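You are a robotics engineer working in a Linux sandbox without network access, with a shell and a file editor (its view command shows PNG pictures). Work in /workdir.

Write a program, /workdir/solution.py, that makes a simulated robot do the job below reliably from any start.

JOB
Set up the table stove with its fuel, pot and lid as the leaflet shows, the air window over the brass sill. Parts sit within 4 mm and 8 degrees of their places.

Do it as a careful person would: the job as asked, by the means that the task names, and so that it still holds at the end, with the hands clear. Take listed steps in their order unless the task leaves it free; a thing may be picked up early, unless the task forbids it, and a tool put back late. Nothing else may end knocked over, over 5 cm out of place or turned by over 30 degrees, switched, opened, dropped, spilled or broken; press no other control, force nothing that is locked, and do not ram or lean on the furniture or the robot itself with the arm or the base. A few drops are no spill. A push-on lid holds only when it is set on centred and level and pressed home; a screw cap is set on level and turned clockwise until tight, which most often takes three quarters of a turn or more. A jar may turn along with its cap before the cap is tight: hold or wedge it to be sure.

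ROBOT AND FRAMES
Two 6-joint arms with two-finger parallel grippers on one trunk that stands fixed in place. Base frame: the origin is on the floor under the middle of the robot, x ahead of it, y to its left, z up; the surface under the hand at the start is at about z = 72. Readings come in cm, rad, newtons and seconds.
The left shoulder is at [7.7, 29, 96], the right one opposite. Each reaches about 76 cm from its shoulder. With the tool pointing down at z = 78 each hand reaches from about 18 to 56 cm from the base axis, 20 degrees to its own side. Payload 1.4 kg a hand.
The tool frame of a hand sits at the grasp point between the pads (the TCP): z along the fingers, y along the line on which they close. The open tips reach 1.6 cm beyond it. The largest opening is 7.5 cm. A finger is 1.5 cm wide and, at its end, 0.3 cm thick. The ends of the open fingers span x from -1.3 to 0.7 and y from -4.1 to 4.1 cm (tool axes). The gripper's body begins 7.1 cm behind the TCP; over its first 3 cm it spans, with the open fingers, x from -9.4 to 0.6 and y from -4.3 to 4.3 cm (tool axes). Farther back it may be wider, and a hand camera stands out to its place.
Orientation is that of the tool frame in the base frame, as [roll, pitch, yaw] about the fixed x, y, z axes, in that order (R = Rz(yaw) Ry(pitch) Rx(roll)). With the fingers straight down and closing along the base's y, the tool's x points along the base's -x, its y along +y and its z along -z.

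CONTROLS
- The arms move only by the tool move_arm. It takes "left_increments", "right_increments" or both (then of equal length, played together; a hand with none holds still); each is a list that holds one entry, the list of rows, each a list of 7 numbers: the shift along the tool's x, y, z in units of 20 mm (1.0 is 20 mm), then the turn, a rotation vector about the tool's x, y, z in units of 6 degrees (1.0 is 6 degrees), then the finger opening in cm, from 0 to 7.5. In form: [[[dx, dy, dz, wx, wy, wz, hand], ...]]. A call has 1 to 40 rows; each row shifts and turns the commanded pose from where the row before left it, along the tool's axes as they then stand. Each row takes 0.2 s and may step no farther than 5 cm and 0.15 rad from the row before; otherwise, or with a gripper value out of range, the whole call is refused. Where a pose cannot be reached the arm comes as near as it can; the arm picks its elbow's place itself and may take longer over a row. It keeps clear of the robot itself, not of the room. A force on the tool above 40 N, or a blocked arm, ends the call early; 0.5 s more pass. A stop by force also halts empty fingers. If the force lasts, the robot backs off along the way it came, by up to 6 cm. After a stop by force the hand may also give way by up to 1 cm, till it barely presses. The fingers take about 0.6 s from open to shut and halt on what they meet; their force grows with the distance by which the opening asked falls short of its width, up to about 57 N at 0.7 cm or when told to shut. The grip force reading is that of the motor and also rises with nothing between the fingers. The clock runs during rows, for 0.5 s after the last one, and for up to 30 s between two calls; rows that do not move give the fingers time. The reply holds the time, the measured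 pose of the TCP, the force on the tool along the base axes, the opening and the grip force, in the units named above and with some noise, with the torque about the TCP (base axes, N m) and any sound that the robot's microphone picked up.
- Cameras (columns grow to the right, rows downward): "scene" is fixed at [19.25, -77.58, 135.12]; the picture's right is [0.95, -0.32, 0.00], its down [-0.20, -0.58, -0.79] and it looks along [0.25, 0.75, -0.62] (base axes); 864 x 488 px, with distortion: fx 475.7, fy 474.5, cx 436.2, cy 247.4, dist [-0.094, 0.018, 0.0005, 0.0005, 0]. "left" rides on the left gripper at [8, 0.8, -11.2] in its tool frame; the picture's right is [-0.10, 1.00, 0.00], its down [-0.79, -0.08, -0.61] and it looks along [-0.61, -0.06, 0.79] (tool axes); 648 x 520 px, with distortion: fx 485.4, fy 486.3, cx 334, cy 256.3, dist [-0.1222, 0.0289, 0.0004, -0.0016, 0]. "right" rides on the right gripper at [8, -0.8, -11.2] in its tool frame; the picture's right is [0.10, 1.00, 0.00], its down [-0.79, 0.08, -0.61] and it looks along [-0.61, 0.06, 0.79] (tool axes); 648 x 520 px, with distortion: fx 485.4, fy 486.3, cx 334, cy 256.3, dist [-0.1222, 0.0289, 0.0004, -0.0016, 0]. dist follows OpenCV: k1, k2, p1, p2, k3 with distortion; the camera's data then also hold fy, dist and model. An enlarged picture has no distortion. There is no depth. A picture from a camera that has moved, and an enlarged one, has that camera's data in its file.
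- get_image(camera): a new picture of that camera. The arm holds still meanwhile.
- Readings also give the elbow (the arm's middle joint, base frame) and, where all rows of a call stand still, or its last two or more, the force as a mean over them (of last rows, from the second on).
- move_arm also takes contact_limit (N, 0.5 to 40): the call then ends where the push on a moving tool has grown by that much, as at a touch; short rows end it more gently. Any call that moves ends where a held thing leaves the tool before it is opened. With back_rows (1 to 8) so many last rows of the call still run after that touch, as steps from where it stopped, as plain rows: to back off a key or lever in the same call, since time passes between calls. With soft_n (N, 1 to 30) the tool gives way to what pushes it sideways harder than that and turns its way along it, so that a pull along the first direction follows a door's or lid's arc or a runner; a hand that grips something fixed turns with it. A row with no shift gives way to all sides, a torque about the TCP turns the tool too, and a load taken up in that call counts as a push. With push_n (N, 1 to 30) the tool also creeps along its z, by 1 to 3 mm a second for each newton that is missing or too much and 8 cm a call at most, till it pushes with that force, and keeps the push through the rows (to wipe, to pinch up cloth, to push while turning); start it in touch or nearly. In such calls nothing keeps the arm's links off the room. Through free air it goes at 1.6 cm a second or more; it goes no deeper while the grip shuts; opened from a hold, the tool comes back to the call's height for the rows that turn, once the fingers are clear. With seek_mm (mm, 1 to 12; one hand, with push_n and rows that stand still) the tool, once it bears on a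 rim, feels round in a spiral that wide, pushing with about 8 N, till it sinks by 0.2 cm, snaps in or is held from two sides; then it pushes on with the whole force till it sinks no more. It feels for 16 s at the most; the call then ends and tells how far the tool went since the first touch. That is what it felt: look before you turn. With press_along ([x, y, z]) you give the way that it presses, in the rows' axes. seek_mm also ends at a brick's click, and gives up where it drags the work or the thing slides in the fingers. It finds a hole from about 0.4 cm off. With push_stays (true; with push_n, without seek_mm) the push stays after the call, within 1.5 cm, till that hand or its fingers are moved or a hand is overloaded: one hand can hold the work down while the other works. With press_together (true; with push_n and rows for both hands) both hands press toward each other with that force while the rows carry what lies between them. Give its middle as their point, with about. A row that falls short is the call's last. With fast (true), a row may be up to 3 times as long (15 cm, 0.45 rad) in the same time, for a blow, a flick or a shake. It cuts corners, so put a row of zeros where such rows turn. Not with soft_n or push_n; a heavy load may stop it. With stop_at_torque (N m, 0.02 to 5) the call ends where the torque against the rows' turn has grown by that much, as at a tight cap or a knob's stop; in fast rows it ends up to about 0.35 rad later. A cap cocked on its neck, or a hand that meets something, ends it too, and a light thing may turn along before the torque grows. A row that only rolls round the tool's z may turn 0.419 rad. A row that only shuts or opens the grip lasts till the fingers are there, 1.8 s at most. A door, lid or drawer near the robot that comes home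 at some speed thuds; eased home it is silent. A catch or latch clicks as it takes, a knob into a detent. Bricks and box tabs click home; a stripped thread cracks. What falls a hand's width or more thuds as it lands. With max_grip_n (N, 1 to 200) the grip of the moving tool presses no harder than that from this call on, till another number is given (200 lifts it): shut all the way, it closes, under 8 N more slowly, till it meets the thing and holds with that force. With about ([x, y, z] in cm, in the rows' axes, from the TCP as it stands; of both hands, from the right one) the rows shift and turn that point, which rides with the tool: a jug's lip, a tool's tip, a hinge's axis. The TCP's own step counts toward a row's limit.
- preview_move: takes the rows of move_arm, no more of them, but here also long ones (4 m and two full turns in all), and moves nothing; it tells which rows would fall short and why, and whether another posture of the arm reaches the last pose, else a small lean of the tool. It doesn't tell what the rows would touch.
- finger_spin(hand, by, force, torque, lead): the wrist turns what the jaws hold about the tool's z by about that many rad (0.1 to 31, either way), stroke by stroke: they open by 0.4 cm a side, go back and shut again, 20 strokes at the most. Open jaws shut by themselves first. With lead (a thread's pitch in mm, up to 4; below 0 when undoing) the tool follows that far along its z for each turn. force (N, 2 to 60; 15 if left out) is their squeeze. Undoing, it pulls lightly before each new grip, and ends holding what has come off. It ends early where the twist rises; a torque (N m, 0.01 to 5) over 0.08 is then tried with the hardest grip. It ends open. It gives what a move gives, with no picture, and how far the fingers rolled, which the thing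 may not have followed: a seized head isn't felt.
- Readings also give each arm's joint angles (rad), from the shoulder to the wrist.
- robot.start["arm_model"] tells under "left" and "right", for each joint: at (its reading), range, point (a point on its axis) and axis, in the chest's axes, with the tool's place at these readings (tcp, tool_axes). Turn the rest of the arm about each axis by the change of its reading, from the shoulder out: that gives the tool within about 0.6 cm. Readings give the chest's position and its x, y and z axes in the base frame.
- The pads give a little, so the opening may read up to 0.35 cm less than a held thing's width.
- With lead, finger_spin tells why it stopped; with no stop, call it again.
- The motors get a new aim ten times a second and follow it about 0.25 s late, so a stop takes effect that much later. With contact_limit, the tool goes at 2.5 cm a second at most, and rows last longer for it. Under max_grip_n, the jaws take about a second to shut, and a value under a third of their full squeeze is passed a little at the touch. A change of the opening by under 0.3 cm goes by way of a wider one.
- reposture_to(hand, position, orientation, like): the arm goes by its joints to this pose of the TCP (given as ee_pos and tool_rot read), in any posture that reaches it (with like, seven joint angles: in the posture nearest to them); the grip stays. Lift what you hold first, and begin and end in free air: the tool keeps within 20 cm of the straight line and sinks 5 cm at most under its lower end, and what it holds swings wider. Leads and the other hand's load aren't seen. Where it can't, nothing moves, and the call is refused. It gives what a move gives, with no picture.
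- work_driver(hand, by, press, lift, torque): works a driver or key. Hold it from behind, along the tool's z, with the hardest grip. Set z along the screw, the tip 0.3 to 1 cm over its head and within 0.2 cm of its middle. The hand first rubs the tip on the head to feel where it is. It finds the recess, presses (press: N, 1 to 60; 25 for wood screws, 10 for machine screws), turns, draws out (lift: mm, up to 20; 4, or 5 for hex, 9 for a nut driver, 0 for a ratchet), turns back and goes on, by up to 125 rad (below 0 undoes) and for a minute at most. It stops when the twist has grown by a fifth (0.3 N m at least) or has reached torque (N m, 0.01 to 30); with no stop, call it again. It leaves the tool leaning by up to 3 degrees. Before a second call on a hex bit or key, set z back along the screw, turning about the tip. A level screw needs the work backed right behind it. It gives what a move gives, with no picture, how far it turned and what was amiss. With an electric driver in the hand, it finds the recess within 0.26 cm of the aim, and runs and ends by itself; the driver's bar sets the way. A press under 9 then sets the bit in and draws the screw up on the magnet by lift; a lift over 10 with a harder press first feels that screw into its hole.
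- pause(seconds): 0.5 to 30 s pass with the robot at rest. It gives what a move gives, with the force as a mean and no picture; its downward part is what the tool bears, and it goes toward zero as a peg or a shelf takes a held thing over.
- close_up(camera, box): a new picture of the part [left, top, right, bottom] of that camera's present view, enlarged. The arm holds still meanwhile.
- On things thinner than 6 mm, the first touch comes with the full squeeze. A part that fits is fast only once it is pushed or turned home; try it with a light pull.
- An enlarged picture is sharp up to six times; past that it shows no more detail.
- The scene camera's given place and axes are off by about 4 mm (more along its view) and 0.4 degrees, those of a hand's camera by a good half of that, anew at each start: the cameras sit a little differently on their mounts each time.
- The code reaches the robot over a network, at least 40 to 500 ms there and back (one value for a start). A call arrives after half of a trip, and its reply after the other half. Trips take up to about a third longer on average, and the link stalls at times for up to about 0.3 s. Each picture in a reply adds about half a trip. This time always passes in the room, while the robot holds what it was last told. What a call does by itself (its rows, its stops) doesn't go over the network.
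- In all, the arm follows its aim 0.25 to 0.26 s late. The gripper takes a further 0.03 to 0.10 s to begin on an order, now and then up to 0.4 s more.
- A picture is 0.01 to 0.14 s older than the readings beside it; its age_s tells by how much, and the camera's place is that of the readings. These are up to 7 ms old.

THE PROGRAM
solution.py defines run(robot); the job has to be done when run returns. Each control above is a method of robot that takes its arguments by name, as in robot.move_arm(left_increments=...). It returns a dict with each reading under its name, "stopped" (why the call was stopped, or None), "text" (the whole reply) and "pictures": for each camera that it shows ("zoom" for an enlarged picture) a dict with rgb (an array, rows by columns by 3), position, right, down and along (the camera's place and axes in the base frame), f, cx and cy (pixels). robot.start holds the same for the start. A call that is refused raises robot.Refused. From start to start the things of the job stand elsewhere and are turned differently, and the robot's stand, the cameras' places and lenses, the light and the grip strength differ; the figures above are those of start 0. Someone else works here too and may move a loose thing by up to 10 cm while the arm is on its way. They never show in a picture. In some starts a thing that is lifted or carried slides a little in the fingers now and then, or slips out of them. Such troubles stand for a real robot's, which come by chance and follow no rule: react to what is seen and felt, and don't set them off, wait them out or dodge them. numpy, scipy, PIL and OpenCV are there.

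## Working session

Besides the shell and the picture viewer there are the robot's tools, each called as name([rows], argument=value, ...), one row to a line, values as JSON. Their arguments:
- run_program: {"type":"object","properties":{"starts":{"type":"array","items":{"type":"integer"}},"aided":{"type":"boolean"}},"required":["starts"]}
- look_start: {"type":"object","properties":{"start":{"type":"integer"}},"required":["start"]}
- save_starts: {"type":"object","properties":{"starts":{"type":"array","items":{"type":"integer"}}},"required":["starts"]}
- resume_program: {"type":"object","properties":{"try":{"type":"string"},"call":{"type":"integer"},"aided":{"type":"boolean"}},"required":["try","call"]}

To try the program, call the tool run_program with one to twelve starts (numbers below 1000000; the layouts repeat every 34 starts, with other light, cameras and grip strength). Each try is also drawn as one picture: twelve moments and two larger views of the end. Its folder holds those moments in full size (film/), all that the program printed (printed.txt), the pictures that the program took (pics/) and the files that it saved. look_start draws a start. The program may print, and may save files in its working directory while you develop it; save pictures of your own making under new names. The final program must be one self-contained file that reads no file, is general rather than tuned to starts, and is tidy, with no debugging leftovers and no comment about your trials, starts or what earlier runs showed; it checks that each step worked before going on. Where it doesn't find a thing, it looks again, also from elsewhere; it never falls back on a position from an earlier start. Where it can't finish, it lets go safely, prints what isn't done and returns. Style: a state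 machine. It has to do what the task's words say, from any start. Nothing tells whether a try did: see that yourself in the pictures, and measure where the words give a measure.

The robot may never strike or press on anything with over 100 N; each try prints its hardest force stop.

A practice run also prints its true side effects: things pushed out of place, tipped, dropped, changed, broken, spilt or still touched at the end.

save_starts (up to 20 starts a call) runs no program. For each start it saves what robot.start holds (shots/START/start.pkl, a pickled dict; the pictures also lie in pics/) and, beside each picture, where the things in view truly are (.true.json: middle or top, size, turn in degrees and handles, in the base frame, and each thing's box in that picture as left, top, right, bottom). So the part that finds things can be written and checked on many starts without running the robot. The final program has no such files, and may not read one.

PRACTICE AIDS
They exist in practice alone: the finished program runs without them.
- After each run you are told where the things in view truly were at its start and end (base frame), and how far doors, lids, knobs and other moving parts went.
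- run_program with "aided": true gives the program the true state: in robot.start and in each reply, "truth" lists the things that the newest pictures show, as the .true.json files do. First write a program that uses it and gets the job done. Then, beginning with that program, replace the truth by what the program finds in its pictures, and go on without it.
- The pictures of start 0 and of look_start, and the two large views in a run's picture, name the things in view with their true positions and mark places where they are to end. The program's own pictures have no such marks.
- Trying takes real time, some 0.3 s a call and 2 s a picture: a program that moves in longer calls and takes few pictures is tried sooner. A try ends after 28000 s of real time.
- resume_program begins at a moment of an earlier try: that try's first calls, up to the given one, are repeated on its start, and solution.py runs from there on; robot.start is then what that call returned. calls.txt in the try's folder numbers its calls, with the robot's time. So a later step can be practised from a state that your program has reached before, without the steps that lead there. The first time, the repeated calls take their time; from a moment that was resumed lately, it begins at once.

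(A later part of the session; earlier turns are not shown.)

```bash
cd /workdir; cat dev/src/e_parts.py dev/src/f_belief.py
```

```text
# --------------------------------------------------------------------------------------
# The parts. Each stands on z = 0; the base's sill and the stove's window look along -y
# --------------------------------------------------------------------------------------

TABLE = 72.0


def base_shape():
    frame = [(6.1, 1.6), (6.97, 1.6), (6.97, 2.25), (6.28, 2.25), (6.1, 2.05)]
    return Shape([block((-8.8, 8.8), (-8.8, 8.8), (0.1, 1.6), radius=0.2),
                  *(solid([(side * out, out, z) for out, z in frame for side in (-1, 1)], k) for k in range(4)),
                  block((-1.8, 1.8), (-6.07, -4.84), (1.6, 2.8), radius=0.08),
                  Lathe([(0, 1.6), (0.48, 1.6), (0.48, 4.25), (0.28, 4.7), (0, 4.7)], smooth=(2,))])


def stove_shape():
    solids = [block((-6, -2.03), (-6, -4.8), (0, 3.05)), block((2.03, 4.8), (-6, -4.8), (0, 3.05))]
    for k in range(4):
        solids.append(block((-6, 4.8), (-6, -4.8), (0 if k else 3.05, 7.4), k))
        for end, side in ((-6, -1), (4.8, 1)):
            merlon = [(end, 7.4), (end, 8.2), (side * 0.58, 8.2), (side * 0.42, 8.04), (side * 0.42, 7.4)]
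            solids.append(solid([(x, y, z) for x, z in merlon for y in (-6, -4.8)], k))
    return Shape(solids)


@dataclass
class Looks:
    """How to tell a thing in a picture. Colours are brightness, blueness and greenness against the table's."""
    colour: tuple
    tolerance: tuple
    patch: np.ndarray           # points that show this colour, however the thing is turned
    surround: np.ndarray        # points that do not
    yaws: tuple = (0,)          # turns to try, in degrees
    mark: tuple = None          # corners of a box round the edges that only its front has
    mark_points: int = 0        # so many of those edges' points have to be in view


@dataclass
class Hold:
    """How to grip a part."""
    spots: list                 # where the pads meet it: (x, y, heading of the tool, bank of the jaws)
    tip: float                  # height of the finger tips
    width: float
    force: float
    weight: float
    tilts: tuple = (-30, 45)    # degrees by which the fingers may lean


@dataclass
class Seat:
    """Where a part belongs on its support: the heights of its foot, and the turns at which it fits."""
    support: str
    rest: float
    entry: float                # from here down, the support guides it
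    yaws: tuple
    guide: float                # radius of the edge that has to go in
    leans: tuple = (0,)         # degrees about its x at which it may be set on, to sink level when let go


@dataclass
class Part:
    shape: Shape
    looks: Looks
    hold: Hold = None
    seat: Seat = None

    @property
    def depth(self):
        """How far the finger tips reach down past its top."""
        return self.shape.height - self.hold.tip


ANY_YAW, QUARTERS = tuple(range(0, 360, 15)), (0, 90, 180, 270)


def across(headings):
    return [(0, 0, heading * DEG, 0) for heading in headings]


def by_wall(radius, bearings, flare=0.0):
    return [(radius * np.cos(bearing * DEG), radius * np.sin(bearing * DEG), (bearing + side * 90) * DEG, side * flare)
            for bearing in bearings for side in (-1, 1)]


def rings(*circles):
    return np.vstack([ring(radius, height) for radius, height in circles])


def leaflet_face(ups, sideways):
    return np.array([(15 * up, y, 26.5 * up) for up in ups for y in sideways])


PARTS = {
    "base": Part(
        base_shape(),
        Looks((-0.24, 0.73, -0.08), (0.25, 0.16, 0.06), rings((3.5, 1.6), (7.9, 1.6)), ring(13, 0), (0, 30, 60),
              ((-1.9, -6.2, 2.3), (1.9, -4.7, 2.9)), 14)),
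    "pan": Part(
        Shape([Lathe([(0.55, 0), (4.4, 0), (4.4, 0.78), (4.15, 0.78), (4.15, 0.27), (1.3, 0.27), (1.3, 1.8),
                      (0.55, 1.8)])]),
        Looks((0.38, 0.47, -0.08), (0.4, 0.22, 0.05), rings((2.6, 0.4), (3.8, 0.5)), ring(5.5, 0.3)),
        Hold(across(ANY_YAW), 0.65, 2.6, 30, 1.3), Seat("base", 1.6, 4.7, ANY_YAW, 0.55)),
    "cup": Part(
        Shape([Lathe([(0, 0), (1.6, 0), (1.6, 1.76), (2.45, 1.76), (2.45, 3.1), (2.24, 3.1), (2.04, 2.9),
                      (2.04, 2.0), (0, 2.0)])]),
        Looks((-0.1, -0.25, 0.09), (0.45, 0.27, 0.06), rings((1, 2.6), (2, 2.8)), ring(4, 2)),
        Hold(across(ANY_YAW), 1.4, 4.9, 30, 1.3), Seat("pan", 1.8, 3.1, ANY_YAW, 0.55)),
    "tablet": Part(
        Shape([Lathe([(0, 0), (1.9, 0), (1.9, 1.3), (1.88, 2.3), (1.78, 2.4), (0, 2.4)], smooth=(3,))]),
        Looks((0.26, 1.1, 0.01), (0.3, 0.17, 0.08), rings((0.7, 2.3), (1.5, 2.2)), ring(3.2, 2)),
        Hold(across(ANY_YAW), 1.25, 3.8, 20, 0.4), Seat("cup", 2.0, 3.1, ANY_YAW, 1.9)),
    "stove": Part(
        stove_shape(),
        Looks((0.07, 0.42, -0.01), (0.35, 0.18, 0.04), rings((5.5, 7.8), (5.5, 4)), ring(10.5, 4), (0, 30, 60),
              ((-2.2, -6.1, -0.1), (2.2, -4.7, 3.2)), 32),
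        Hold(by_wall(5.4, QUARTERS), 5.3, 1.2, 200, 3.3, (-10, 45)), Seat("base", 1.6, 2.8, (0,), 6.0)),
    "trivet": Part(
        Shape([Lathe([(2.24, 0), (2.88, 0), (2.88, 1.6), (2.43, 1.6), (2.24, 1.4)]),
               *(block((2.6, 6.3), (-0.36, 0.36), (0, 1.6), k, 0.1) for k in range(4))]),
        Looks((-0.62, 0.62, -0.08), (0.27, 0.17, 0.06), ring(2.55, 1.1, 32), rings((0.5, 0.8), (5, 0.8)), (0, 30, 60)),
        Hold(across((45, 135, 225, 315)), 0.4, 5.76, 40, 1.9, (-15, 45)), Seat("stove", 7.4, 8.2, QUARTERS, 5.4)),
    "pot": Part(
        Shape([Lathe([(0, 0), (2.1, 0), (2.1, 0.6), (3.8, 0.6), (5.78, 1.27), (6.6, 2.68), (6.8, 5.7), (6.4, 5.7),
                      (6.25, 2.8), (5.5, 1.57), (3.8, 0.9), (0, 0.9)], smooth=(3, 4, 5, 8, 9, 10))]),
        Looks((-0.73, 0.69, -0.07), (0.3, 0.17, 0.06), rings((3, 4), (6, 4.5)), ring(8.5, 3.5)),
        Hold(by_wall(6.53, ANY_YAW, 3.5 * DEG), 3.4, 0.5, 200, 3.4, (-10, 45)), Seat("trivet", 1.0, 1.6, ANY_YAW, 2.1)),
    "lid": Part(
        Shape([Lathe([(0, 0), (6.2, 0), (6.2, 0.78), (7.1, 0.78), (7.1, 1.6), (0, 1.6)]),
               block((-5.5, 5.5), (-0.7, 0.7), (1.6, 3.8), radius=0.08)]),
        Looks((-0.17, 0.32, -0.1), (0.22, 0.16, 0.04), rings((3, 1.6), (6.3, 1.5)), ring(8.5, 1),
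              (0, 30, 60, 90, 120, 150)),
        Hold([(x, 0, heading, 0) for x in (0, -1.5, 1.5, -3, 3) for heading in (0, np.pi)], 2.0, 1.4, 200, 1.1, (-30, 75)),
        Seat("pot", 4.92, 5.7, (0, 180), 6.2, (0, -3, 3, -6, 6))),
    "leaflet": Part(
        Shape([solid([(x + thick, y, z) for x, z in ((0, 0), (15, 26.5)) for thick in (0, 0.3) for y in (-21, 21)])]),
        Looks((0.38, 0.65, -0.03), (0.3, 0.16, 0.06), leaflet_face((0.06, 0.25, 0.5, 0.9), (-19, -12, -4, 4, 12, 19)),
              np.vstack([leaflet_face((0.1, 0.3, 0.5), (-24, 24)), grid((-2.5,), range(-18, 19, 6), (0,))]),
              (-20, 0, 20))),
}
ORDER = [name for name, part in PARTS.items() if part.seat]


# --------------------------------------------------------------------------------------
# What is known of the poses of the parts, the cameras and the arms: one Kalman filter
# --------------------------------------------------------------------------------------

JOINT_ERROR = np.array([1.2, 1.0, 1.5, 2.5, 2.0, 1.5]) * DEG     # the same in every posture
JOINT_DRIFT = np.array([0.25, 0.25, 0.3, 0.4, 0.35, 0.35]) * DEG  # changes with the posture
MODEL_ERROR = 0.025

ANYWHERE = spread(10, 0.02, 0.002, 0.5)
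IN_HAND = spread(0.25, 0.2, 0.04, 0.04)
SET_DOWN = spread(0.2, 0.15, 0.025, 0.04)
SET_ASIDE = spread(0.4, 0.02, 0.002, 0.06)
DROPPED = spread(1.2, 0.02, 0.002, 0.15)
PUSHED = spread(0.5, 0.001, 0.0001, 0.07)
SLID = np.diag(np.array([0.5, 0.1, 0.5, 0.03, 0.12, 0.03]) ** 2)  # between the pads, in the tool's axes


@dataclass
class Estimate:
    """A pose, and how it changes with the filter's unknowns."""
    pose: np.ndarray
    slope: np.ndarray

    def __matmul__(self, other):
        return Estimate(self.pose @ other.pose, adjoint(inverse(other.pose)) @ self.slope + other.slope)

    def inverse(self):
        return Estimate(inverse(self.pose), -adjoint(self.pose) @ self.slope)


class Belief:
    """A tree of poses. A thing's parent is the room (None), a hand ("left", "right") or a part."""

    def __init__(self, arms, pictures):
        self.arms, self.links, self.parents = arms, {}, {}
        self.errors = {(side, kind): np.zeros(6) for side in arms for kind in ("fixed", "drift")}
        self.anchors = {side: arm.q for side, arm in arms.items()}
        names = [*self.errors, *(camera + " camera" for camera in pictures), *PARTS]
        self.slots = {name: slice(6 * i, 6 * i + 6) for i, name in enumerate(names)}
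        self.cov = np.zeros((6 * len(names), 6 * len(names)))
        self.attach("scene camera", None, camera_pose(pictures["scene"]), spread(0.45, 0.7, 0.008, 0.008))
        for side, arm in arms.items():
            mount = inverse(arm.kin.forward(arm.motors)) @ camera_pose(pictures[side])
            self.attach(side + " camera", side, mount, spread(0.25, 0.3, 0.005, 0.005))
            self.loosen((side, "fixed"), np.diag(JOINT_ERROR ** 2))
            self.loosen((side, "drift"), np.diag(JOINT_DRIFT ** 2))
        self.told = dict(self.links)

    def attach(self, name, parent, link, doubt):
        self.parents[name], self.links[name] = parent, link
        self.transform(name, np.zeros((6, 6)))
        self.loosen(name, doubt)

    def hand_over(self, name, parent, doubt):
        """Gives a part another parent without moving it."""
        self.attach(name, parent, inverse(self.pose(parent)) @ self.pose(name), doubt)

    def stand(self, name, height, doubt):
        """Has a part stand upright in the room, under where it is."""
        frame = self.pose(name)
        self.attach(name, None, upright(*frame[:2, 3], height, yaw_of(frame)), doubt)

    def loosen(self, name, doubt):
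        self.cov[self.slots[name], self.slots[name]] += doubt

    def transform(self, name, matrix):
        self.cov[self.slots[name]] = matrix @ self.cov[self.slots[name]]
        self.cov[:, self.slots[name]] = self.cov[:, self.slots[name]] @ matrix.T

    def turn_about_z(self, name, angle):
        self.links[name] = self.links[name] @ upright(0, 0, 0, angle)
        self.transform(name, adjoint(upright(0, 0, 0, -angle)))

    def memory(self, side, q):
        return np.exp(-length(q - self.anchors[side]) / 1.2)

    def offset(self, side, q):
        """True joint angles less their readings."""
        return self.errors[side, "fixed"] + self.errors[side, "drift"] * self.memory(side, q)[..., None]

    def true_angles(self, side):
        return self.arms[side].q + self.offset(side, self.arms[side].q)

    def readings(self, side, q):
        """The readings at which the joints truly stand at q."""
        return q - self.offset(side, q - self.offset(side, q))

    def catch_up(self):
        """Forgets as much of the arms' drift as their moves have outdated."""
        for side, arm in self.arms.items():
            kept = 0.98 * self.memory(side, arm.q)
            self.errors[side, "drift"] *= kept
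            self.transform((side, "drift"), kept * np.eye(6))
            self.loosen((side, "drift"), (1 - kept ** 2) * np.diag(JOINT_DRIFT ** 2))
            self.anchors[side] = arm.q

    def estimate(self, name):
        slope = np.zeros((6, len(self.cov)))
        if name is None:
            return Estimate(np.eye(4), slope)
        if name in self.arms:
            kin, q = self.arms[name].kin, self.true_angles(name)
            tool = kin.forward(q)
            for kind in ("fixed", "drift"):
                slope[:, self.slots[name, kind]] = np.kron(np.eye(2), tool[:3, :3].T) @ kin.jacobian(q)
            return Estimate(tool, slope)
        slope[:, self.slots[name]] = np.eye(6)
        return self.estimate(self.parents[name]) @ Estimate(self.links[name], slope)

    def pose(self, name):
        return self.estimate(name).pose

    def doubt(self, estimate):
        return estimate.slope @ self.cov @ estimate.slope.T

    def viewpoint(self, camera, view):
        """The camera's estimate for one picture, which may be an enlarged part of its view."""
        name, told = camera + " camera", self.told[camera + " camera"]
        if camera in self.arms:
            told = self.arms[camera].kin.forward(self.arms[camera].motors) @ told
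        return self.estimate(name) @ Estimate(inverse(told) @ view.told, np.zeros((6, len(self.cov))))

    def seen_from(self, camera, view, name):
        return self.viewpoint(camera, view).inverse() @ self.estimate(name)

    def update(self, camera, view, name, match, extent):
        """Takes in a match, allowing for a shape that is a little larger, smaller or askew."""
        eye = inverse(match.pose)[:3, 3]
        error = spread(1, 1, 2 / extent, 1 / extent)
        error[:3, :3] += np.outer(eye, eye) / extent ** 2
        damping = np.linalg.inv(np.eye(6) + match.weight @ error * MODEL_ERROR ** 2)
        weight, done = damping @ match.weight, np.zeros(len(self.cov))
        for _ in range(3):
            seen = self.seen_from(camera, view, name)
            gain = self.cov @ seen.slope.T @ np.linalg.inv(np.eye(6) + weight @ self.doubt(seen))
            step = gain @ (damping @ match.pull + weight @ (difference(seen.pose, match.pose) + seen.slope @ done))
            for key in self.errors:
                self.errors[key] += (step - done)[self.slots[key]]
            for key in self.links:
                self.links[key] = self.links[key] @ nudge((step - done)[self.slots[key]])
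            done = step
        self.cov -= gain @ weight @ seen.slope @ self.cov
        self.cov = (self.cov + self.cov.T) / 2

    def things(self):
        return {name: self.pose(name) for name in PARTS if name in self.links}

    def stack(self):
        """The base and what stands on it."""
        names = {"base"}
        for name in ORDER:
            names |= {name} if self.parents.get(name) in names else set()
        return names

    def held_by(self, side):
        return next((name for name in PARTS if self.parents.get(name) == side), None)

    def body(self, side, q=None):
        """The balls of an arm and its hand, as they stand or at these angles."""
        arm, q = self.arms[side], self.true_angles(side) if q is None else q
        return np.vstack([link_balls(arm.kin, q), moved(arm.kin.forward(q), hand_balls(arm.width))])
```

```bash
cd /workdir; cat dev/src/g_eyes.py dev/src/i_hands.py
```

```text
# --------------------------------------------------------------------------------------
# Looking: follow the known parts from picture to picture, and find the missing ones
# --------------------------------------------------------------------------------------

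FAIR_SCORE, GOOD_SCORE = 0.35, 0.43
COLOUR_AXES = np.array([[1 / 3, 1 / 3, 1 / 3], [-1, 0, 1], [-0.5, 1, -0.5]], np.float32).T
WOOD, WOOD_TOLERANCE = (0, 0.03, -0.01), (0.3, 0.1, 0.035)
TABLE_XS, TABLE_YS = np.arange(12, 78, 0.7), np.arange(-64, 58, 0.7)


def bell(colours, middle, tolerance):
    return np.exp(-0.5 * (((colours - np.float32(middle)) / np.float32(tolerance)) ** 2).sum(-1))


class Blockers:
    """All that may stand between a camera and a part."""

    def __init__(self, belief, camera):
        self.solids = [(name, PARTS[name].shape, frame, 0.15) for name, frame in belief.things().items()]
        self.solids += [(None, shape, frame, 1.5) for shape, frame in TRUNK]
        for side, arm in belief.arms.items():
            grow = 0.15 if side == camera else 0.3
            for shape in (PALM, *finger_solids(arm.width)):
                self.solids.append((side, shape, belief.pose(side), grow))
        balls = np.vstack([belief.body(side) for side in belief.arms if side != camera])
        self.balls = balls[balls[:, 3] > 1.25]

    def hide(self, eye, points, but=()):
        hidden = passes_through(eye, points, self.balls[:, :3], self.balls[:, 3] + 0.5)
        for name, shape, frame, grow in self.solids:
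            if name not in but:
                hidden |= shape.hides(apply(inverse(frame), eye), apply(inverse(frame), points), grow)
        return hidden


class Shot:
    """One picture, with what was believed when it was taken."""

    def __init__(self, belief, camera, picture):
        self.belief, self.camera, self.view = belief, camera, View(picture)

    def frame(self):
        return self.belief.viewpoint(self.camera, self.view).pose

    def seen(self, name):
        return self.belief.seen_from(self.camera, self.view, name)

    def fit(self, name, box=None):
        frame, blockers = self.frame(), Blockers(self.belief, self.camera)
        return EdgeFit(self.view, PARTS[name].shape,
                       lambda spots: blockers.hide(frame[:3, 3], apply(frame, spots), but=[name]), box)

    def is_sharp(self, name):
        """Whether the picture has pixels enough for the thing's details."""
        return self.view.f / length(self.seen(name).pose[:3, 3]) > 7

    def accept(self, name, match):
        self.belief.update(self.camera, self.view, name, match, PARTS[name].shape.extent)

    @cached_property
    def clear(self):
        """Where the robot itself does not cover the table."""
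        rows, columns = self.view.valid.shape
        pixels = grid(np.arange(3, columns, 6), np.arange(3, rows, 6), [0])[:, :2]
        frame, rays = self.frame(), np.c_[(pixels - self.view.centre) / self.view.f, np.ones(len(pixels))]
        hidden = Blockers(self.belief, self.camera).hide(frame[:3, 3], apply(frame, 200 * rays), but=PARTS)
        hidden = cv2.dilate(hidden.reshape(-1, len(range(3, rows, 6))).T.astype(np.uint8), np.ones((3, 3)))
        return self.view.valid & (cv2.resize(hidden, (columns, rows), interpolation=cv2.INTER_NEAREST) == 0)

    @cached_property
    def colours(self):
        """The picture's colours against that of the table top."""
        at = self.view.indices(apply(inverse(self.frame()), grid(range(22, 62), range(-40, 34), [TABLE])))
        tones = self.view.tone[at][self.clear[at]]
        tones = tones[(tones[:, 0] > tones[:, 1]) & (tones[:, 0] > tones[:, 2] + 0.25)]
        return (self.view.tone - (np.median(tones, axis=0) if len(tones) > 20 else (5.15, 5.05, 4.7))) @ COLOUR_AXES

    def likeness(self, looks):
        own = bell(self.colours, looks.colour, looks.tolerance)
        return own / (own + bell(self.colours, WOOD, WOOD_TOLERANCE) + 0.05)

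    def vacant(self, name, places, known):
        """Whether the middle of the thing could be at these places, for all that stands around."""
        looks, free = PARTS[name].looks, np.ones(len(places), bool)
        middles, radius = places + looks.patch.mean(axis=0) * [1, 1, 0], length(looks.patch[:, :2]).min()
        for other in known:
            spots = apply(inverse(self.belief.pose(other)), middles + Z)
            free &= PARTS[other].shape.distance(spots) > min(radius, 3.0)
        return free

    def has_colour(self, name, relative):
        looks = PARTS[name].looks
        at = self.view.indices(apply(relative, looks.patch))
        colours = self.colours[at][self.clear[at]]
        return len(colours) > 5 and bell(np.median(colours, axis=0), looks.colour, looks.tolerance) > 0.15

    def candidates(self, name, known):
        """The few places on the table where the colours are most like this thing's."""
        looks, likeness = PARTS[name].looks, self.likeness(PARTS[name].looks)
        places, into_camera = grid(TABLE_XS, TABLE_YS, [TABLE]), inverse(self.frame())
        means = []
        for points in (looks.patch, looks.surround):
            at = self.view.indices(apply(into_camera, places)[:, None] + points @ into_camera[:3, :3].T)
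            count = self.clear[at].sum(1)
            means.append((likeness[at] * self.clear[at]).sum(1) / np.maximum(count, 0.6 * len(points)))
        response = means[0] - 0.7 * means[1]
        response[~self.vacant(name, places, known)] = 0
        table = cv2.GaussianBlur(response.reshape(len(TABLE_XS), -1), (0, 0), 0.8)
        peaks = np.flatnonzero((table >= cv2.dilate(table, np.ones((9, 9)))) & (table > 0.25))
        return places[peaks[np.argsort(-table.ravel()[peaks])[:3]]]

    def discover(self, name, known):
        """The best match for a thing that may stand anywhere on the table, and its pose there."""
        part, fit, best = PARTS[name], self.fit(name), (Match(None), None)
        eye = self.belief.viewpoint(self.camera, self.view)
        for place, yaw in itertools.product(self.candidates(name, known), part.looks.yaws):
            guess = upright(*place, yaw * DEG)
            seen = eye.inverse() @ Estimate(guess, 0 * eye.slope)
            sight = unit(inverse(seen.pose)[:3, 3])
            firmness = np.linalg.inv(self.belief.doubt(seen) + spread(10, 0.05, 0.003, 0.18))
            firmness[:3, :3] += (np.eye(3) - np.outer(sight, sight)) / (0.4 + 0.07 * part.shape.radius) ** 2
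            match = fit.match(seen.pose, np.linalg.inv(firmness))
            if match.share > 0.5 and match.score > best[0].score and self.has_colour(name, match.pose):
                found = eye.pose @ match.pose
                best = match, upright(*found[:2, 3], TABLE, yaw_of(found))
        return best

    def discover_in_hand(self, name, doubt):
        """The best match for a held part that has slid down between the pads or swung about them."""
        side, link, fit = self.belief.parents[name], self.belief.links[name], self.fit(name)
        tool, down = self.seen(side).pose, -self.belief.pose(side)[2, :3] * [1, 0, 1]
        doubt = doubt + adjoint(inverse(link)) @ SLID @ adjoint(inverse(link)).T
        matches = [fit.match(tool @ nudge(np.r_[down * slide, Y * swing]) @ link, doubt)
                   for slide in np.arange(0.5, PARTS[name].depth + 0.5) for swing in (0, -0.27, 0.27)]
        return max(matches, key=lambda match: match.score)

    def front_votes(self, name):
        """For each of a thing's four sides, whether this picture speaks for (1) or against (-1) its being the front."""
        looks, relative, votes = PARTS[name].looks, self.seen(name).pose, np.zeros(4)
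        fit = self.fit(name, looks.mark)
        for quarter in range(4 if self.is_sharp(name) else 0):
            turned = relative @ upright(0, 0, 0, quarter * np.pi / 2)
            if len(fit.visible(turned)[0]) >= looks.mark_points:
                score = fit.refine(turned, turned, np.eye(6) * 1e6, (1.0,)).score
                votes[quarter] = int(score > 0.48) - int(score < 0.36)
        return votes


class Eyes:
    def __init__(self, robot, belief):
        self.robot, self.belief = robot, belief
        self.missing, self.witnesses = set(PARTS), {name: set() for name in PARTS}
        self.votes = {name: np.zeros(4) for name, part in PARTS.items() if part.looks.mark is not None}

    def knows(self, name, witnesses=1):
        """Whether the thing has been seen where it stands from so many places, and its front if it has one."""
        votes = self.votes.get(name, np.array([1, 0, 0, 0]))
        return (name not in self.missing and len(self.witnesses[name]) >= witnesses
                and votes[0] >= max(0, votes[1:].max() + 1))

    def lose(self, name):
        self.missing.add(name)
        self.witnesses[name].clear()

    def calibrate(self, side, picture):
        """Learns from the fingers how the hand's camera sits on its mount."""
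        shot = Shot(self.belief, side, picture)
        seen, fingers = shot.seen(side), finger_outline(self.belief.arms[side].width)
        fit = EdgeFit(shot.view, fingers, lambda spots: np.zeros(len(spots), bool))
        match = fit.match(seen.pose, self.belief.doubt(seen))
        if match.score > GOOD_SCORE:
            self.belief.update(side, shot.view, side, match, fingers.extent)

    def picture(self, camera, points=None):
        """A new picture, enlarged to these points if they fill little of the view."""
        lens = self.robot.start["pictures"][camera]
        size, middle = np.array(lens["rgb"].shape[1::-1]), np.array([lens["cx"], lens["cy"]])
        if points is not None:
            spots = apply(inverse(self.belief.pose(camera + " camera")), points)
            pixels = np.clip(spots[:, :2] / np.maximum(spots[:, 2:], 1) * lens["f"] + middle, 0, size)
            half = size * max(1 / 12, ((np.ptp(pixels, axis=0) / 2 + 15) / size).max())
            if half[0] < 0.42 * size[0]:
                centre = np.clip((pixels.min(axis=0) + pixels.max(axis=0)) / 2, half, size - half)
                box = [int(edge) for edge in (*(centre - half), *(centre + half))]
                return self.robot.close_up(camera=camera, box=box)["pictures"]["zoom"]
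        return self.robot.get_image(camera=camera)["pictures"][camera]

    def look(self, camera, focus=(), zoom=False):
        """Takes a picture and returns the things recognised in it; those in `focus` may have shifted."""
        things = self.belief.things()
        points = np.vstack([apply(things[name], PARTS[name].shape.points) for name in focus]) if zoom else None
        return self.study(camera, self.picture(camera, points), focus)

    def study(self, camera, picture, focus=()):
        self.belief.catch_up()
        shot = Shot(self.belief, camera, picture)
        names = sorted(self.belief.things(), key=lambda name: (name == "leaflet", -PARTS[name].shape.extent))
        seen = {name for name in names if self.track(shot, name, name in focus)}
        seen |= self.find_missing(shot)
        for name in seen:
            self.witnesses[name].add(tuple(np.round(shot.view.told[:3, 3] / 15)))
        for name in seen & set(self.votes):
            if self.belief.parents[name] is None and self.votes[name][0] < 3:
                self.votes[name] += shot.front_votes(name)
                quarter = self.votes[name].argmax()
                self.votes[name] = np.roll(self.votes[name], -quarter)
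                self.belief.turn_about_z(name, quarter * np.pi / 2)
        return seen

    def track(self, shot, name, restless):
        """Whether the picture shows the thing about where it was. If it should and doesn't, the thing is missing."""
        parent = self.belief.parents[name]
        held = parent in self.belief.arms
        jolt = PUSHED if parent is None else IN_HAND * 2 if held else SET_DOWN
        seen, fit = shot.seen(name), shot.fit(name)
        doubt = self.belief.doubt(seen) + spread(0.03, 0.03, 0.004, 0.005)
        match = fit.match(seen.pose, doubt)
        if match.share < 0.2:
            return False
        if restless or match.score < GOOD_SCORE:
            wider = fit.match(seen.pose, doubt + jolt)
            miss = difference(seen.pose, wider.pose)
            if wider.score > max(FAIR_SCORE + 0.03, match.score - 0.02) and miss @ np.linalg.solve(doubt, miss) > 25:
                self.belief.loosen(name, jolt)
                match = wider
        if held and match.score < GOOD_SCORE + 0.05:
            slid = shot.discover_in_hand(name, doubt)
            if slid.score > max(GOOD_SCORE, match.score + 0.08):
                self.belief.attach(name, parent, inverse(shot.seen(parent).pose) @ slid.pose, jolt)
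                match = slid
        if match.score < (FAIR_SCORE if len(self.witnesses[name]) > 1 else GOOD_SCORE):
            if not held and (match.share > 0.6 if parent is None else match.share > 0.4 and shot.is_sharp(name)):
                self.missing.add(name)
            return False
        self.belief.loosen(name, jolt / 400)
        shot.accept(name, match)
        self.missing.discard(name)
        return True

    def find_missing(self, shot):
        found = set()
        known = set(self.belief.things()) - self.missing
        finds = {name: shot.discover(name, known) for name in self.missing}
        for name in sorted(finds, key=lambda name: -finds[name][0].score):
            match, place = finds[name]
            if match.score < GOOD_SCORE or not shot.vacant(name, place[None, :3, 3], known | found)[0]:
                continue
            self.belief.attach(name, None, place, ANYWHERE)
            shot.accept(name, match)
            self.missing.discard(name)
            self.witnesses[name].clear()
            found.add(name)
            if name in self.votes:
                self.votes[name][:] = 0
        return found


# --------------------------------------------------------------------------------------
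# Taking the hands to true poses
# --------------------------------------------------------------------------------------

RUN_UP = 1.5
LEAD_IN = np.array([0.009, 0.015, 0.015, 0.015, 0.015, 0.015])
PARKED = {"left": tool_pose((22, 42, 101), -0.35, 0.2), "right": tool_pose((22, -42, 101), 0.35, 0.2)}


class Setback(Exception):
    """A step did not work."""


class Hands:
    def __init__(self, belief, planner):
        self.belief, self.planner, self.arms = belief, planner, belief.arms
        self.trim = {side: np.zeros(6) for side in self.arms}
        self.tries = dict.fromkeys(self.arms, 0)

    def readings(self, side, tool, rises):
        """The joint readings that put the tool so far above this pose."""
        kin = self.arms[side].kin
        path = self.belief.readings(side, kin.solve(np.array([shift(Z * rise) @ tool for rise in rises])))
        if kin.margin(path).min() < 0:
            raise Setback("the pose is out of reach")
        return path

    def go(self, side, goal, check=None):
        """Takes an arm and its load to these true joint angles, if there is a clear route.

        With a `check`, it stops for it after every hand's breadth.
        """
        arm, name, start = self.arms[side], self.belief.held_by(side), self.belief.true_angles(side)
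        if arm.kin.margin(self.belief.readings(side, goal)) < 0.02:
            return False
        path = self.planner.route(side, start, goal, arm.width, name, self.belief.links.get(name))
        if path is None:
            return False
        self.trim[side], self.tries[side] = np.zeros(6), 0
        for number, leg in enumerate(np.array_split(path, 1 + len(path) // 10) if check else [path]):
            if number:
                check()
            arm.travel(self.belief.readings(side, leg), 2.0 if name else 3.5)
        return True

    def go_to(self, side, tools, check=None):
        """Goes to the first of these tool poses that it can, with the other arm out of the way if need be."""
        goals = self.arms[side].kin.solve(np.array(tools))
        if not any(self.go(side, goal, check) for goal in goals):
            self.park(other_side(side))
            if not any(self.go(side, goal, check) for goal in goals):
                raise Setback("there is no clear route")

    def park(self, side):
        goal = self.arms[side].kin.solve(PARKED[side])
        if np.abs(goal - self.belief.true_angles(side)).max() > 0.15 and not self.belief.held_by(side):
            self.go(side, goal)

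    def face(self, side, points, distance, slope, **options):
        """Points a free hand's camera at these points."""
        return any(self.go(side, q) for q in self.planner.viewpoints(side, points, distance, slope, **options)[:5])

    def rise(self, side, height):
        """Goes straight up or down, as far as the arm reaches; it gives way only to the trunk."""
        arm, tool, path = self.arms[side], self.belief.pose(side), []
        for rise in np.linspace(0, height, int(abs(height) / 0.5) + 2):
            q = arm.kin.solve(shift(Z * rise) @ tool)
            if self.planner.gap_to_trunk(side, q) < -0.3:
                tool = shift(0.5 * X) @ tool
            path.append(arm.kin.solve(shift(Z * rise) @ tool))
        path = self.belief.readings(side, np.array(path))
        path = path[np.minimum.accumulate(arm.kin.margin(path)) > 0]
        if len(path):
            arm.travel(path, 1.0)

    def come_down(self, side, tool, run_up=RUN_UP, lead_in=0.0, relax=True):
        """Comes down on a pose from above, each time in the same way, so that its miss can be led ahead."""
        arm, (top, goal) = self.arms[side], self.readings(side, tool, (run_up, 0))
        back = np.where(top - goal < -0.004, -1, 1) * np.maximum(np.abs(top - goal), lead_in)
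        aim = goal + self.trim[side]
        up = np.linspace(arm.q, aim + back, int(np.abs(aim + back - arm.q).max() / 0.02) + 3)[1:]
        arm.follow([*up, up[-1], *np.linspace(aim + back, aim, int(run_up / 0.5) + 6)[1:]], relax)
        self.tries[side] += 1
        step = np.clip((goal - arm.q) * max(0.35, 1.4 / (1 + self.tries[side])), -0.015, 0.015)
        self.trim[side] = np.clip(self.trim[side] + step, -0.04, 0.04)

    def sink(self, side, tool, start, end):
        """Goes on down, slowly, from one height over this pose to another."""
        rises = np.linspace(start, end, int((start - end) / 0.2) + 3)[1:]
        self.arms[side].follow(self.readings(side, tool, rises) + self.trim[side], relax=False)
```

```bash
cd /workdir; cat dev/src/h_plan.py
```

```text
# --------------------------------------------------------------------------------------
# Planning: grips, routes and viewpoints, all in true poses and true joint angles
# --------------------------------------------------------------------------------------

FINGER_ROOM = 0.95      # between an open finger and the part
HIGH = 11.0             # an empty hand passes above every loose part
HOVER = 0.55            # a part is lined up this far above its entry
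ARMS_APART, TRUNK_ROOM, HAND_ROOM = 5.0, 0.8, 0.5
CAUTIONS = 1.0, 0.5, 0.0  # shares of the last two that are kept: less where nothing else will do
CLEAR_SIGHT = 18 * DEG  # from the tool's axis to the middle of what the fingers leave of the camera's view


def grips(part):
    """Tool poses in the part's axes that hold it, and a cost for each."""
    hold, poses, costs = part.hold, [], []
    pad = np.array([-0.2, 0, 1.6]) - np.array([0.1, 0, 0.5]) * min(2.5, part.depth)
    nearest = min(np.hypot(x, y) for x, y, _, _ in hold.spots)
    for (x, y, heading, bank), tilt in itertools.product(hold.spots, np.arange(hold.tilts[0], hold.tilts[1] + 1, 5) * DEG):
        tool = tool_pose((x, y, 0), heading, tilt, bank) @ shift(-pad)
        poses.append(shift(Z * (hold.tip - apply(tool, FINGER_TIPS)[:, 2].min())) @ tool)
        costs.append(np.hypot(1, (tilt - 15 * DEG) / (20 * DEG)) - 1 + 0.3 * (np.hypot(x, y) - nearest))
    return np.array(poses), np.array(costs)


def part_balls(part):
    points = part.shape.points
    _, first = np.unique(np.round(points / 1.5), axis=0, return_index=True)
    return np.c_[points[first], np.full(len(first), 0.1)]


def height_over_table(balls):
    return (balls[:, 2] - balls[:, 3]).min() - TABLE


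@dataclass
class Plan:
    side: str
    grip: np.ndarray    # the tool in the part's axes
    goal: np.ndarray    # the part at the end
    cost: float
    seated: bool = True  # it ends on its support, not on the table
    final: bool = True   # and is turned as it should be


class Planner:
    def __init__(self, belief):
        self.belief = belief
        self.table, self.caution = None, CAUTIONS[0]
        self.grips = {name: grips(PARTS[name]) for name in ORDER}

    def seats(self, name, leaning=False):
        """The poses at which the part sits right or, `leaning`, those at which it may be let go."""
        seat = PARTS[name].seat
        support, base = self.belief.pose(seat.support), self.belief.pose("base")
        middle, yaw = apply(support, Z * seat.rest), yaw_of(support)
        if name == "lid":  # it has room to make up for the play in the parts below
            middle[:2] += np.clip(base[:2, 3] - middle[:2], -0.08, 0.08)
            yaw = yaw_of(base)
        return np.array([upright(*middle, yaw + angle * DEG) @ pose(turn(X * lean), Z * abs(lean) * (seat.guide + 0.5))
                         for lean in np.array(seat.leans if leaning else [0]) * DEG for angle in seat.yaws])

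    def obstacles(self, but=()):
        return [(PARTS[name].shape, frame) for name, frame in self.belief.things().items()
                if name not in but and self.belief.parents[name] not in self.belief.arms]

    @staticmethod
    def gap(balls, obstacles):
        return min((shape.distance(apply(inverse(frame), balls[:, :3])) - balls[:, 3]).min()
                   for shape, frame in obstacles)

    def gap_to_trunk(self, side, q):
        """The room to spare before the robot refuses to come nearer to its own body."""
        kin, q = self.belief.arms[side].kin, self.belief.readings(side, q)
        return self.gap(np.vstack([moved(kin.forward(q), GUARDED), link_balls(kin, q)[4:]]), TRUNK) - self.caution * TRUNK_ROOM

    def gap_to_other_arm(self, side, q, hand, other_goal=None):
        """The room left to the other arm, as it stands and as it will at `other_goal`."""
        own = np.vstack([hand, link_balls(self.belief.arms[side].kin, q)[4:]])
        other = self.belief.body(other_side(side))
        if other_goal is not None:
            other = np.vstack([other, self.belief.body(other_side(side), other_goal)])
        return (length(own[:, None, :3] - other[:, :3]) - own[:, 3:] - other[:, 3]).min() - ARMS_APART

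    def crowding(self, name, side, place, grip):
        """A cost for how near the open hand comes to other things on its way down to the part at this place."""
        tools = np.array([shift(Z * rise) @ place @ grip for rise in (0, 3, 7)])
        hand = hand_balls(min(OPEN, PARTS[name].hold.width + 2 * FINGER_ROOM))
        hand = np.vstack([moved(frame, hand) for frame in tools])
        fingers, bulk = hand[hand[:, 3] < 1.25], hand[hand[:, 3] >= 1.25]
        on_stack = length(place[:2, 3] - self.belief.pose("base")[:2, 3]) < 1.5
        postures = [q for q in self.belief.arms[side].kin.solve(tools) if np.isfinite(q).all()]
        gap = min(self.gap(fingers, TRUNK + self.obstacles({name} | (self.belief.stack() if on_stack else set()))),
                  min(self.gap(bulk, self.obstacles({name})), height_over_table(bulk)) - self.caution * HAND_ROOM,
                  *(self.gap_to_trunk(side, q) for q in postures))
        return 6 * np.exp(-gap / 0.6) if gap > 0.25 and height_over_table(fingers) > -0.1 else np.inf

    def room_below(self, name):
        """How far the part can go straight down."""
        balls, obstacles = moved(self.belief.pose(name), part_balls(PARTS[name])), self.obstacles({name})
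        room = max(height_over_table(balls) + 0.1, 0)
        return next((fall for fall in np.arange(0, room, 0.2)
                     if self.gap(moved(shift(-Z * fall), balls), obstacles) < 0), room)

    def strain(self, side, tools, rises):
        kin = self.belief.arms[side].kin
        return np.max([kin.strain(self.belief.readings(side, kin.solve(shift(Z * rise) @ tools)))
                       for rise in rises], axis=0)

    def options(self, name, side, start, goals):
        """The arm's costs of moving the part to each goal (rows) with each grip (columns)."""
        poses, costs = self.grips[name]
        seat = PARTS[name].seat
        to_clear = seat.entry - seat.rest + 2.5 if name != "stove" else 8.0
        turns = np.array([0.15 * abs(wrap(yaw_of(goal) - yaw_of(start))) + lean_of(goal) / DEG for goal in goals])
        return (costs + self.strain(side, start @ poses, (0, 6)) + turns[:, None]
                + 1.5 * self.strain(side, goals[:, None] @ poses, (0, to_clear)))

    def transfer(self, name, start, goals, shunned=()):
        """The cheapest way to take the part from `start` to one of the goals in a single grip."""
        poses, sides = self.grips[name][0], list(self.belief.arms)
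        costs = np.array([self.options(name, side, start, goals) for side in sides])
        for side, grip in shunned:
            costs[sides.index(side)] += 1.5 * (np.abs(poses - grip).max(axis=(1, 2)) < 0.3)
        best, bar, crowded, routes = None, np.inf, {}, 0
        for index in np.argsort(costs, axis=None):
            if costs.flat[index] >= bar or routes > 30:
                break
            arm, goal, grip = np.unravel_index(index, costs.shape)
            plan = Plan(sides[arm], poses[grip], goals[goal], costs.flat[index])
            for place in (start, plan.goal):
                key = arm, np.round(place @ plan.grip, 2).tobytes()
                if key not in crowded and plan.cost < bar:
                    crowded[key] = self.crowding(name, plan.side, place, plan.grip)
                plan.cost += crowded.get(key, np.inf)
            if plan.cost < bar:
                routes += 1
                if self.can_carry(name, start, plan):
                    best, bar = plan, plan.cost - 0.1
        return best

    def can_carry(self, name, start, plan):
        ends = self.belief.arms[plan.side].kin.solve(np.array([start, plan.goal]) @ plan.grip)
        return self.route(plan.side, *ends, PARTS[name].hold.width, name, inverse(plan.grip), alone=True) is not None

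    def note_table(self):
        """Wherever things stand, and between them, there is table."""
        rims = [apply(frame, PARTS[name].shape.points)[:, :2] for name, frame in self.belief.things().items()]
        self.table = ConvexHull(np.vstack(rims)).equations

    def free_spots(self, name):
        """Places on the table with room for this part, roomiest first, and the room at each."""
        shape = PARTS[name].shape
        spots = grid(np.arange(22, 60, 1.5), np.arange(-45, 45, 1.5), [TABLE])
        spots = spots[(spots[:, :2] @ self.table[:, :2].T + self.table[:, 2]).max(axis=1) < -0.7 * shape.radius]
        rim = rings((shape.radius, 1), (shape.radius / 2, 1), (shape.radius, shape.height), (0, 1))
        rooms = np.min([other.distance(apply(inverse(frame), spots[:, None] + rim)).min(axis=1)
                        for other, frame in self.obstacles({name})], axis=0)
        chosen = []
        for index in np.argsort(-rooms)[:(rooms > 1.0).sum()]:
            if all(length(spots[index] - spot) > 5 for spot, _ in chosen):
                chosen.append((spots[index], rooms[index]))
        return chosen

    def relay(self, name, start, spots, shunned):
        """A move to one of these spots, from which a second grip takes the part to its seat."""
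        seats, sides, stops = self.seats(name, leaning=True), list(self.belief.arms), []
        for spot, room in spots:
            turned = np.array([upright(*spot, yaw * DEG) for yaw in ANY_YAW])
            for goals in [turned] if PARTS[name].seat.yaws == ANY_YAW else turned[:, None]:
                cost = sum(min(self.options(name, side, *leg).min() for side in sides)
                           for leg in ((start, goals), (goals[0], seats)))
                stops.append((cost + 3 * np.exp(-room / 1.5), goals))
        plans = []
        for cost, goals in sorted(stops, key=lambda stop: stop[0])[:30]:
            plan = np.isfinite(cost) and len(plans) < 4 and self.transfer(name, start, goals, shunned)
            onward = plan and self.transfer(name, plan.goal, seats)
            if onward:
                seated = plan.goal[2, 3] > TABLE
                plans.append(Plan(plan.side, plan.grip, plan.goal, plan.cost + onward.cost + 1, seated, False))
        return min(plans, key=lambda plan: plan.cost, default=None)

    def plan(self, name, shunned):
        for self.caution in CAUTIONS:
            plan = self.next_move(name, shunned)
            if plan:
                return plan
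        return None

    def next_move(self, name, shunned):
        """The part's next move toward its seat. The lid may stop on the pot to be turned there."""
        start = self.belief.pose(name)
        plans = [self.transfer(name, start, self.seats(name, leaning=True), shunned)]
        if plans[0] and (plans[0].cost < 3 or self.belief.parents[name]):
            return plans[0]
        if name == "lid":
            plans.append(self.relay(name, start, [(self.seats(name)[0, :3, 3], np.inf)], shunned))
        if name != "lid" or not any(plans):
            plans.append(self.relay(name, start, self.free_spots(name), shunned))
        return min(filter(None, plans), key=lambda plan: plan.cost, default=None)

    def take_off(self, name, shunned):
        """A move of a part from the stack to the table."""
        goals = [upright(*spot, yaw * DEG) for spot, _ in self.free_spots(name)[:6] for yaw in ANY_YAW[::3]]
        plan = goals and self.transfer(name, self.belief.pose(name), np.array(goals), shunned)
        return plan and Plan(plan.side, plan.grip, plan.goal, plan.cost, False, False)

    def set_aside(self, name, side, choice):
        """A plan that takes a held part to a free spot on the table, the nearer the better.

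        Each `choice` gives another.
        """
        grip, start = inverse(self.belief.links[name]), self.belief.pose(name)
        spots = self.free_spots(name)
        if self.room_below(name) > height_over_table(moved(start, part_balls(PARTS[name]))):
            spots.append((np.r_[start[:2, 3], TABLE], 3.0))
        plans = [Plan(side, grip, upright(*spot, yaw_of(start) + yaw),
                      3 * np.exp(-room / 1.5) + 0.1 * length(spot - start[:3, 3]) + abs(yaw), False, False)
                 for spot, room in spots for yaw in wrap(np.array(ANY_YAW) * DEG)]
        for plan in plans:
            plan.cost += self.strain(side, plan.goal @ grip, (0, 5))
            plan.cost += self.crowding(name, side, plan.goal, grip) if plan.cost < 12 else np.inf
        plans = sorted((plan for plan in plans if plan.cost < np.inf), key=lambda plan: plan.cost)[:20]
        plans = [plan for plan in plans if self.can_carry(name, start, plan)]
        return plans[choice % len(plans)] if plans else None

    def sweep(self, side, start, goal, carried, bow):
        """Tool poses along a line, bent aside by `bow`; a carried part stays level."""
        kin = self.belief.arms[side].kin
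        ends = [kin.forward(q) @ (np.eye(4) if carried is None else carried) for q in (start, goal)]
        count = int(max(length(ends[1][:3, 3] - ends[0][:3, 3]) / 1.5, np.abs(goal - start).max() / 0.08)) + 2
        shares = np.linspace(0, 1, count)
        frames = np.array([kin.forward(start + share * (goal - start)) for share in shares])
        if carried is not None:
            leans = [turn_vector(turn(-Z * yaw_of(end)) @ end[:3, :3]) for end in ends]
            frames = np.array([pose(turn(Z * yaw_of(frame @ carried)) @ turn(lean))
                               for frame, lean in zip(frames, np.linspace(*leans, count))])
        frames[:, :3, 3] = np.linspace(ends[0][:3, 3], ends[1][:3, 3], count) + np.outer(np.sin(np.pi * shares), bow)
        return frames if carried is None else frames @ inverse(carried)

    def lifted(self, tools, balls, obstacles, margin, floor):
        """The same way, raised just over all that stands in it, with upright first and last legs."""
        centres = balls[:, :3] @ tools[:, :3, :3].transpose(0, 2, 1) + tools[:, None, :3, 3]
        needs = [TABLE + floor + balls[:, 3] - centres[..., 2]]
        needs += [shape.roof(apply(inverse(frame), centres), balls[:, 3] + margin) for shape, frame in obstacles]
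        heights = tools[:, 2, 3] + np.max(needs, axis=(0, 2)).clip(0)
        steps = np.abs(np.subtract.outer(*[np.arange(len(tools))] * 2))
        rises = (heights - 0.9 * (steps - 1).clip(0)).max(axis=1) - tools[:, 2, 3]
        first, last = (np.linspace(0, rise, int(rise / 1.5) + 2)[:-1] for rise in rises[[0, -1]])
        return np.array([shift(Z * rise) @ tools[0] for rise in first]
                        + [shift(Z * rise) @ tool for rise, tool in zip(rises, tools)]
                        + [shift(Z * rise) @ tools[-1] for rise in last[::-1]])

    def route(self, side, start, goal, width, name=None, carried=None, alone=False):
        """Joint angles from `start` to `goal` for an empty hand, or for one with the named part at `carried`."""
        kin, hand = self.belief.arms[side].kin, hand_balls(width)
        balls = hand if name is None else np.vstack([hand, moved(carried, part_balls(PARTS[name]))])
        obstacles = self.obstacles({name})
        inward = unit((kin.origin - kin.forward((start + goal) / 2)[:3, 3]) * [1, 1, 0])
        for margin, bow in itertools.product((2.2, 1.4, 0.8), (0 * X, 7 * inward, 7 * X, 15 * inward)):
            tools = self.sweep(side, start, goal, carried, bow)
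            tools = self.lifted(tools, balls, obstacles, margin, margin if name else HIGH * margin / 2.2)
            path = kin.solve(tools)
            reached = kin.margin(self.belief.readings(side, path)) > 0.04
            reached[[0, -1]] = True
            if name and not reached.all():
                continue
            for column in path.T:
                column[~reached] = np.interp(np.flatnonzero(~reached), np.flatnonzero(reached), column[reached])
            if np.abs(np.diff(path, axis=0)).max() < 0.5 and self.passable(side, path, reached, balls, alone):
                return path
        return None

    def passable(self, side, path, reached, balls, alone):
        """Checks a path against the robot, and against the things where it had to leave its planned line."""
        kin, gaps = self.belief.arms[side].kin, []
        for q, as_planned in zip(path, reached):
            hand = moved(kin.forward(q), balls)
            gaps.append(min(self.gap(hand, TRUNK), self.gap_to_trunk(side, q),
                            np.inf if alone else self.gap_to_other_arm(side, q, hand)))
            if not as_planned and min(self.gap(hand, self.obstacles()), height_over_table(hand)) < 0.8:
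                return False
        return gaps[-1] > 0 and min(gaps) > min(1.0, gaps[0] - 0.3, gaps[-1] - 0.3)

    def viewpoints(self, side, points, distance, slope, bearing=None, other_goal=None):
        """Postures, best first, from which the hand's camera sees these points with little in between."""
        kin, target = self.belief.arms[side].kin, (points.min(axis=0) + points.max(axis=0)) / 2
        outward = np.arctan2(*(target - kin.origin)[1::-1])
        mount = self.belief.links[side + " camera"][:3, 3]
        trials = grid(outward + np.arange(-75, 76, 15) * DEG, slope + np.arange(-10, 41, 10) * DEG,
                      distance + np.array([-4, 0, 5, 10]))
        tools = np.array([tool_pose(target - far * turn(Z * heading) @ turn(Y * dip) @ X, heading,
                                    np.pi / 2 - dip - CLEAR_SIGHT) @ shift(-mount) for heading, dip, far in trials])
        postures = kin.solve(tools)
        costs = (0.4 * self.strain(side, tools, (0,)) + ((trials[:, 1] - slope) / 0.45) ** 2
                 + ((trials[:, 2] - distance) / 12) ** 2)
        if bearing is not None:
            costs += (wrap(trials[:, 0] - bearing) / 0.8) ** 2
        blockers, obstacles, found = Blockers(self.belief, side), self.obstacles(), []
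        for index in np.argsort(costs)[:min(70, np.isfinite(costs).sum())]:
            hand = moved(tools[index], hand_balls(OPEN))
            room = min(self.gap(hand, obstacles), height_over_table(hand) - HIGH + 4,
                       self.gap_to_trunk(side, postures[index]) + TRUNK_ROOM,
                       self.gap_to_other_arm(side, postures[index], hand, other_goal))
            if room > 2.5:
                hidden = blockers.hide(apply(tools[index], mount), points, but=[side, *self.belief.stack()])
                found.append((costs[index] + 4 * hidden.mean() + 2 * np.exp(-room / 2), index))
        return [postures[index] for _, index in sorted(found)]


def other_side(side):
    return "left" if side == "right" else "right"
```

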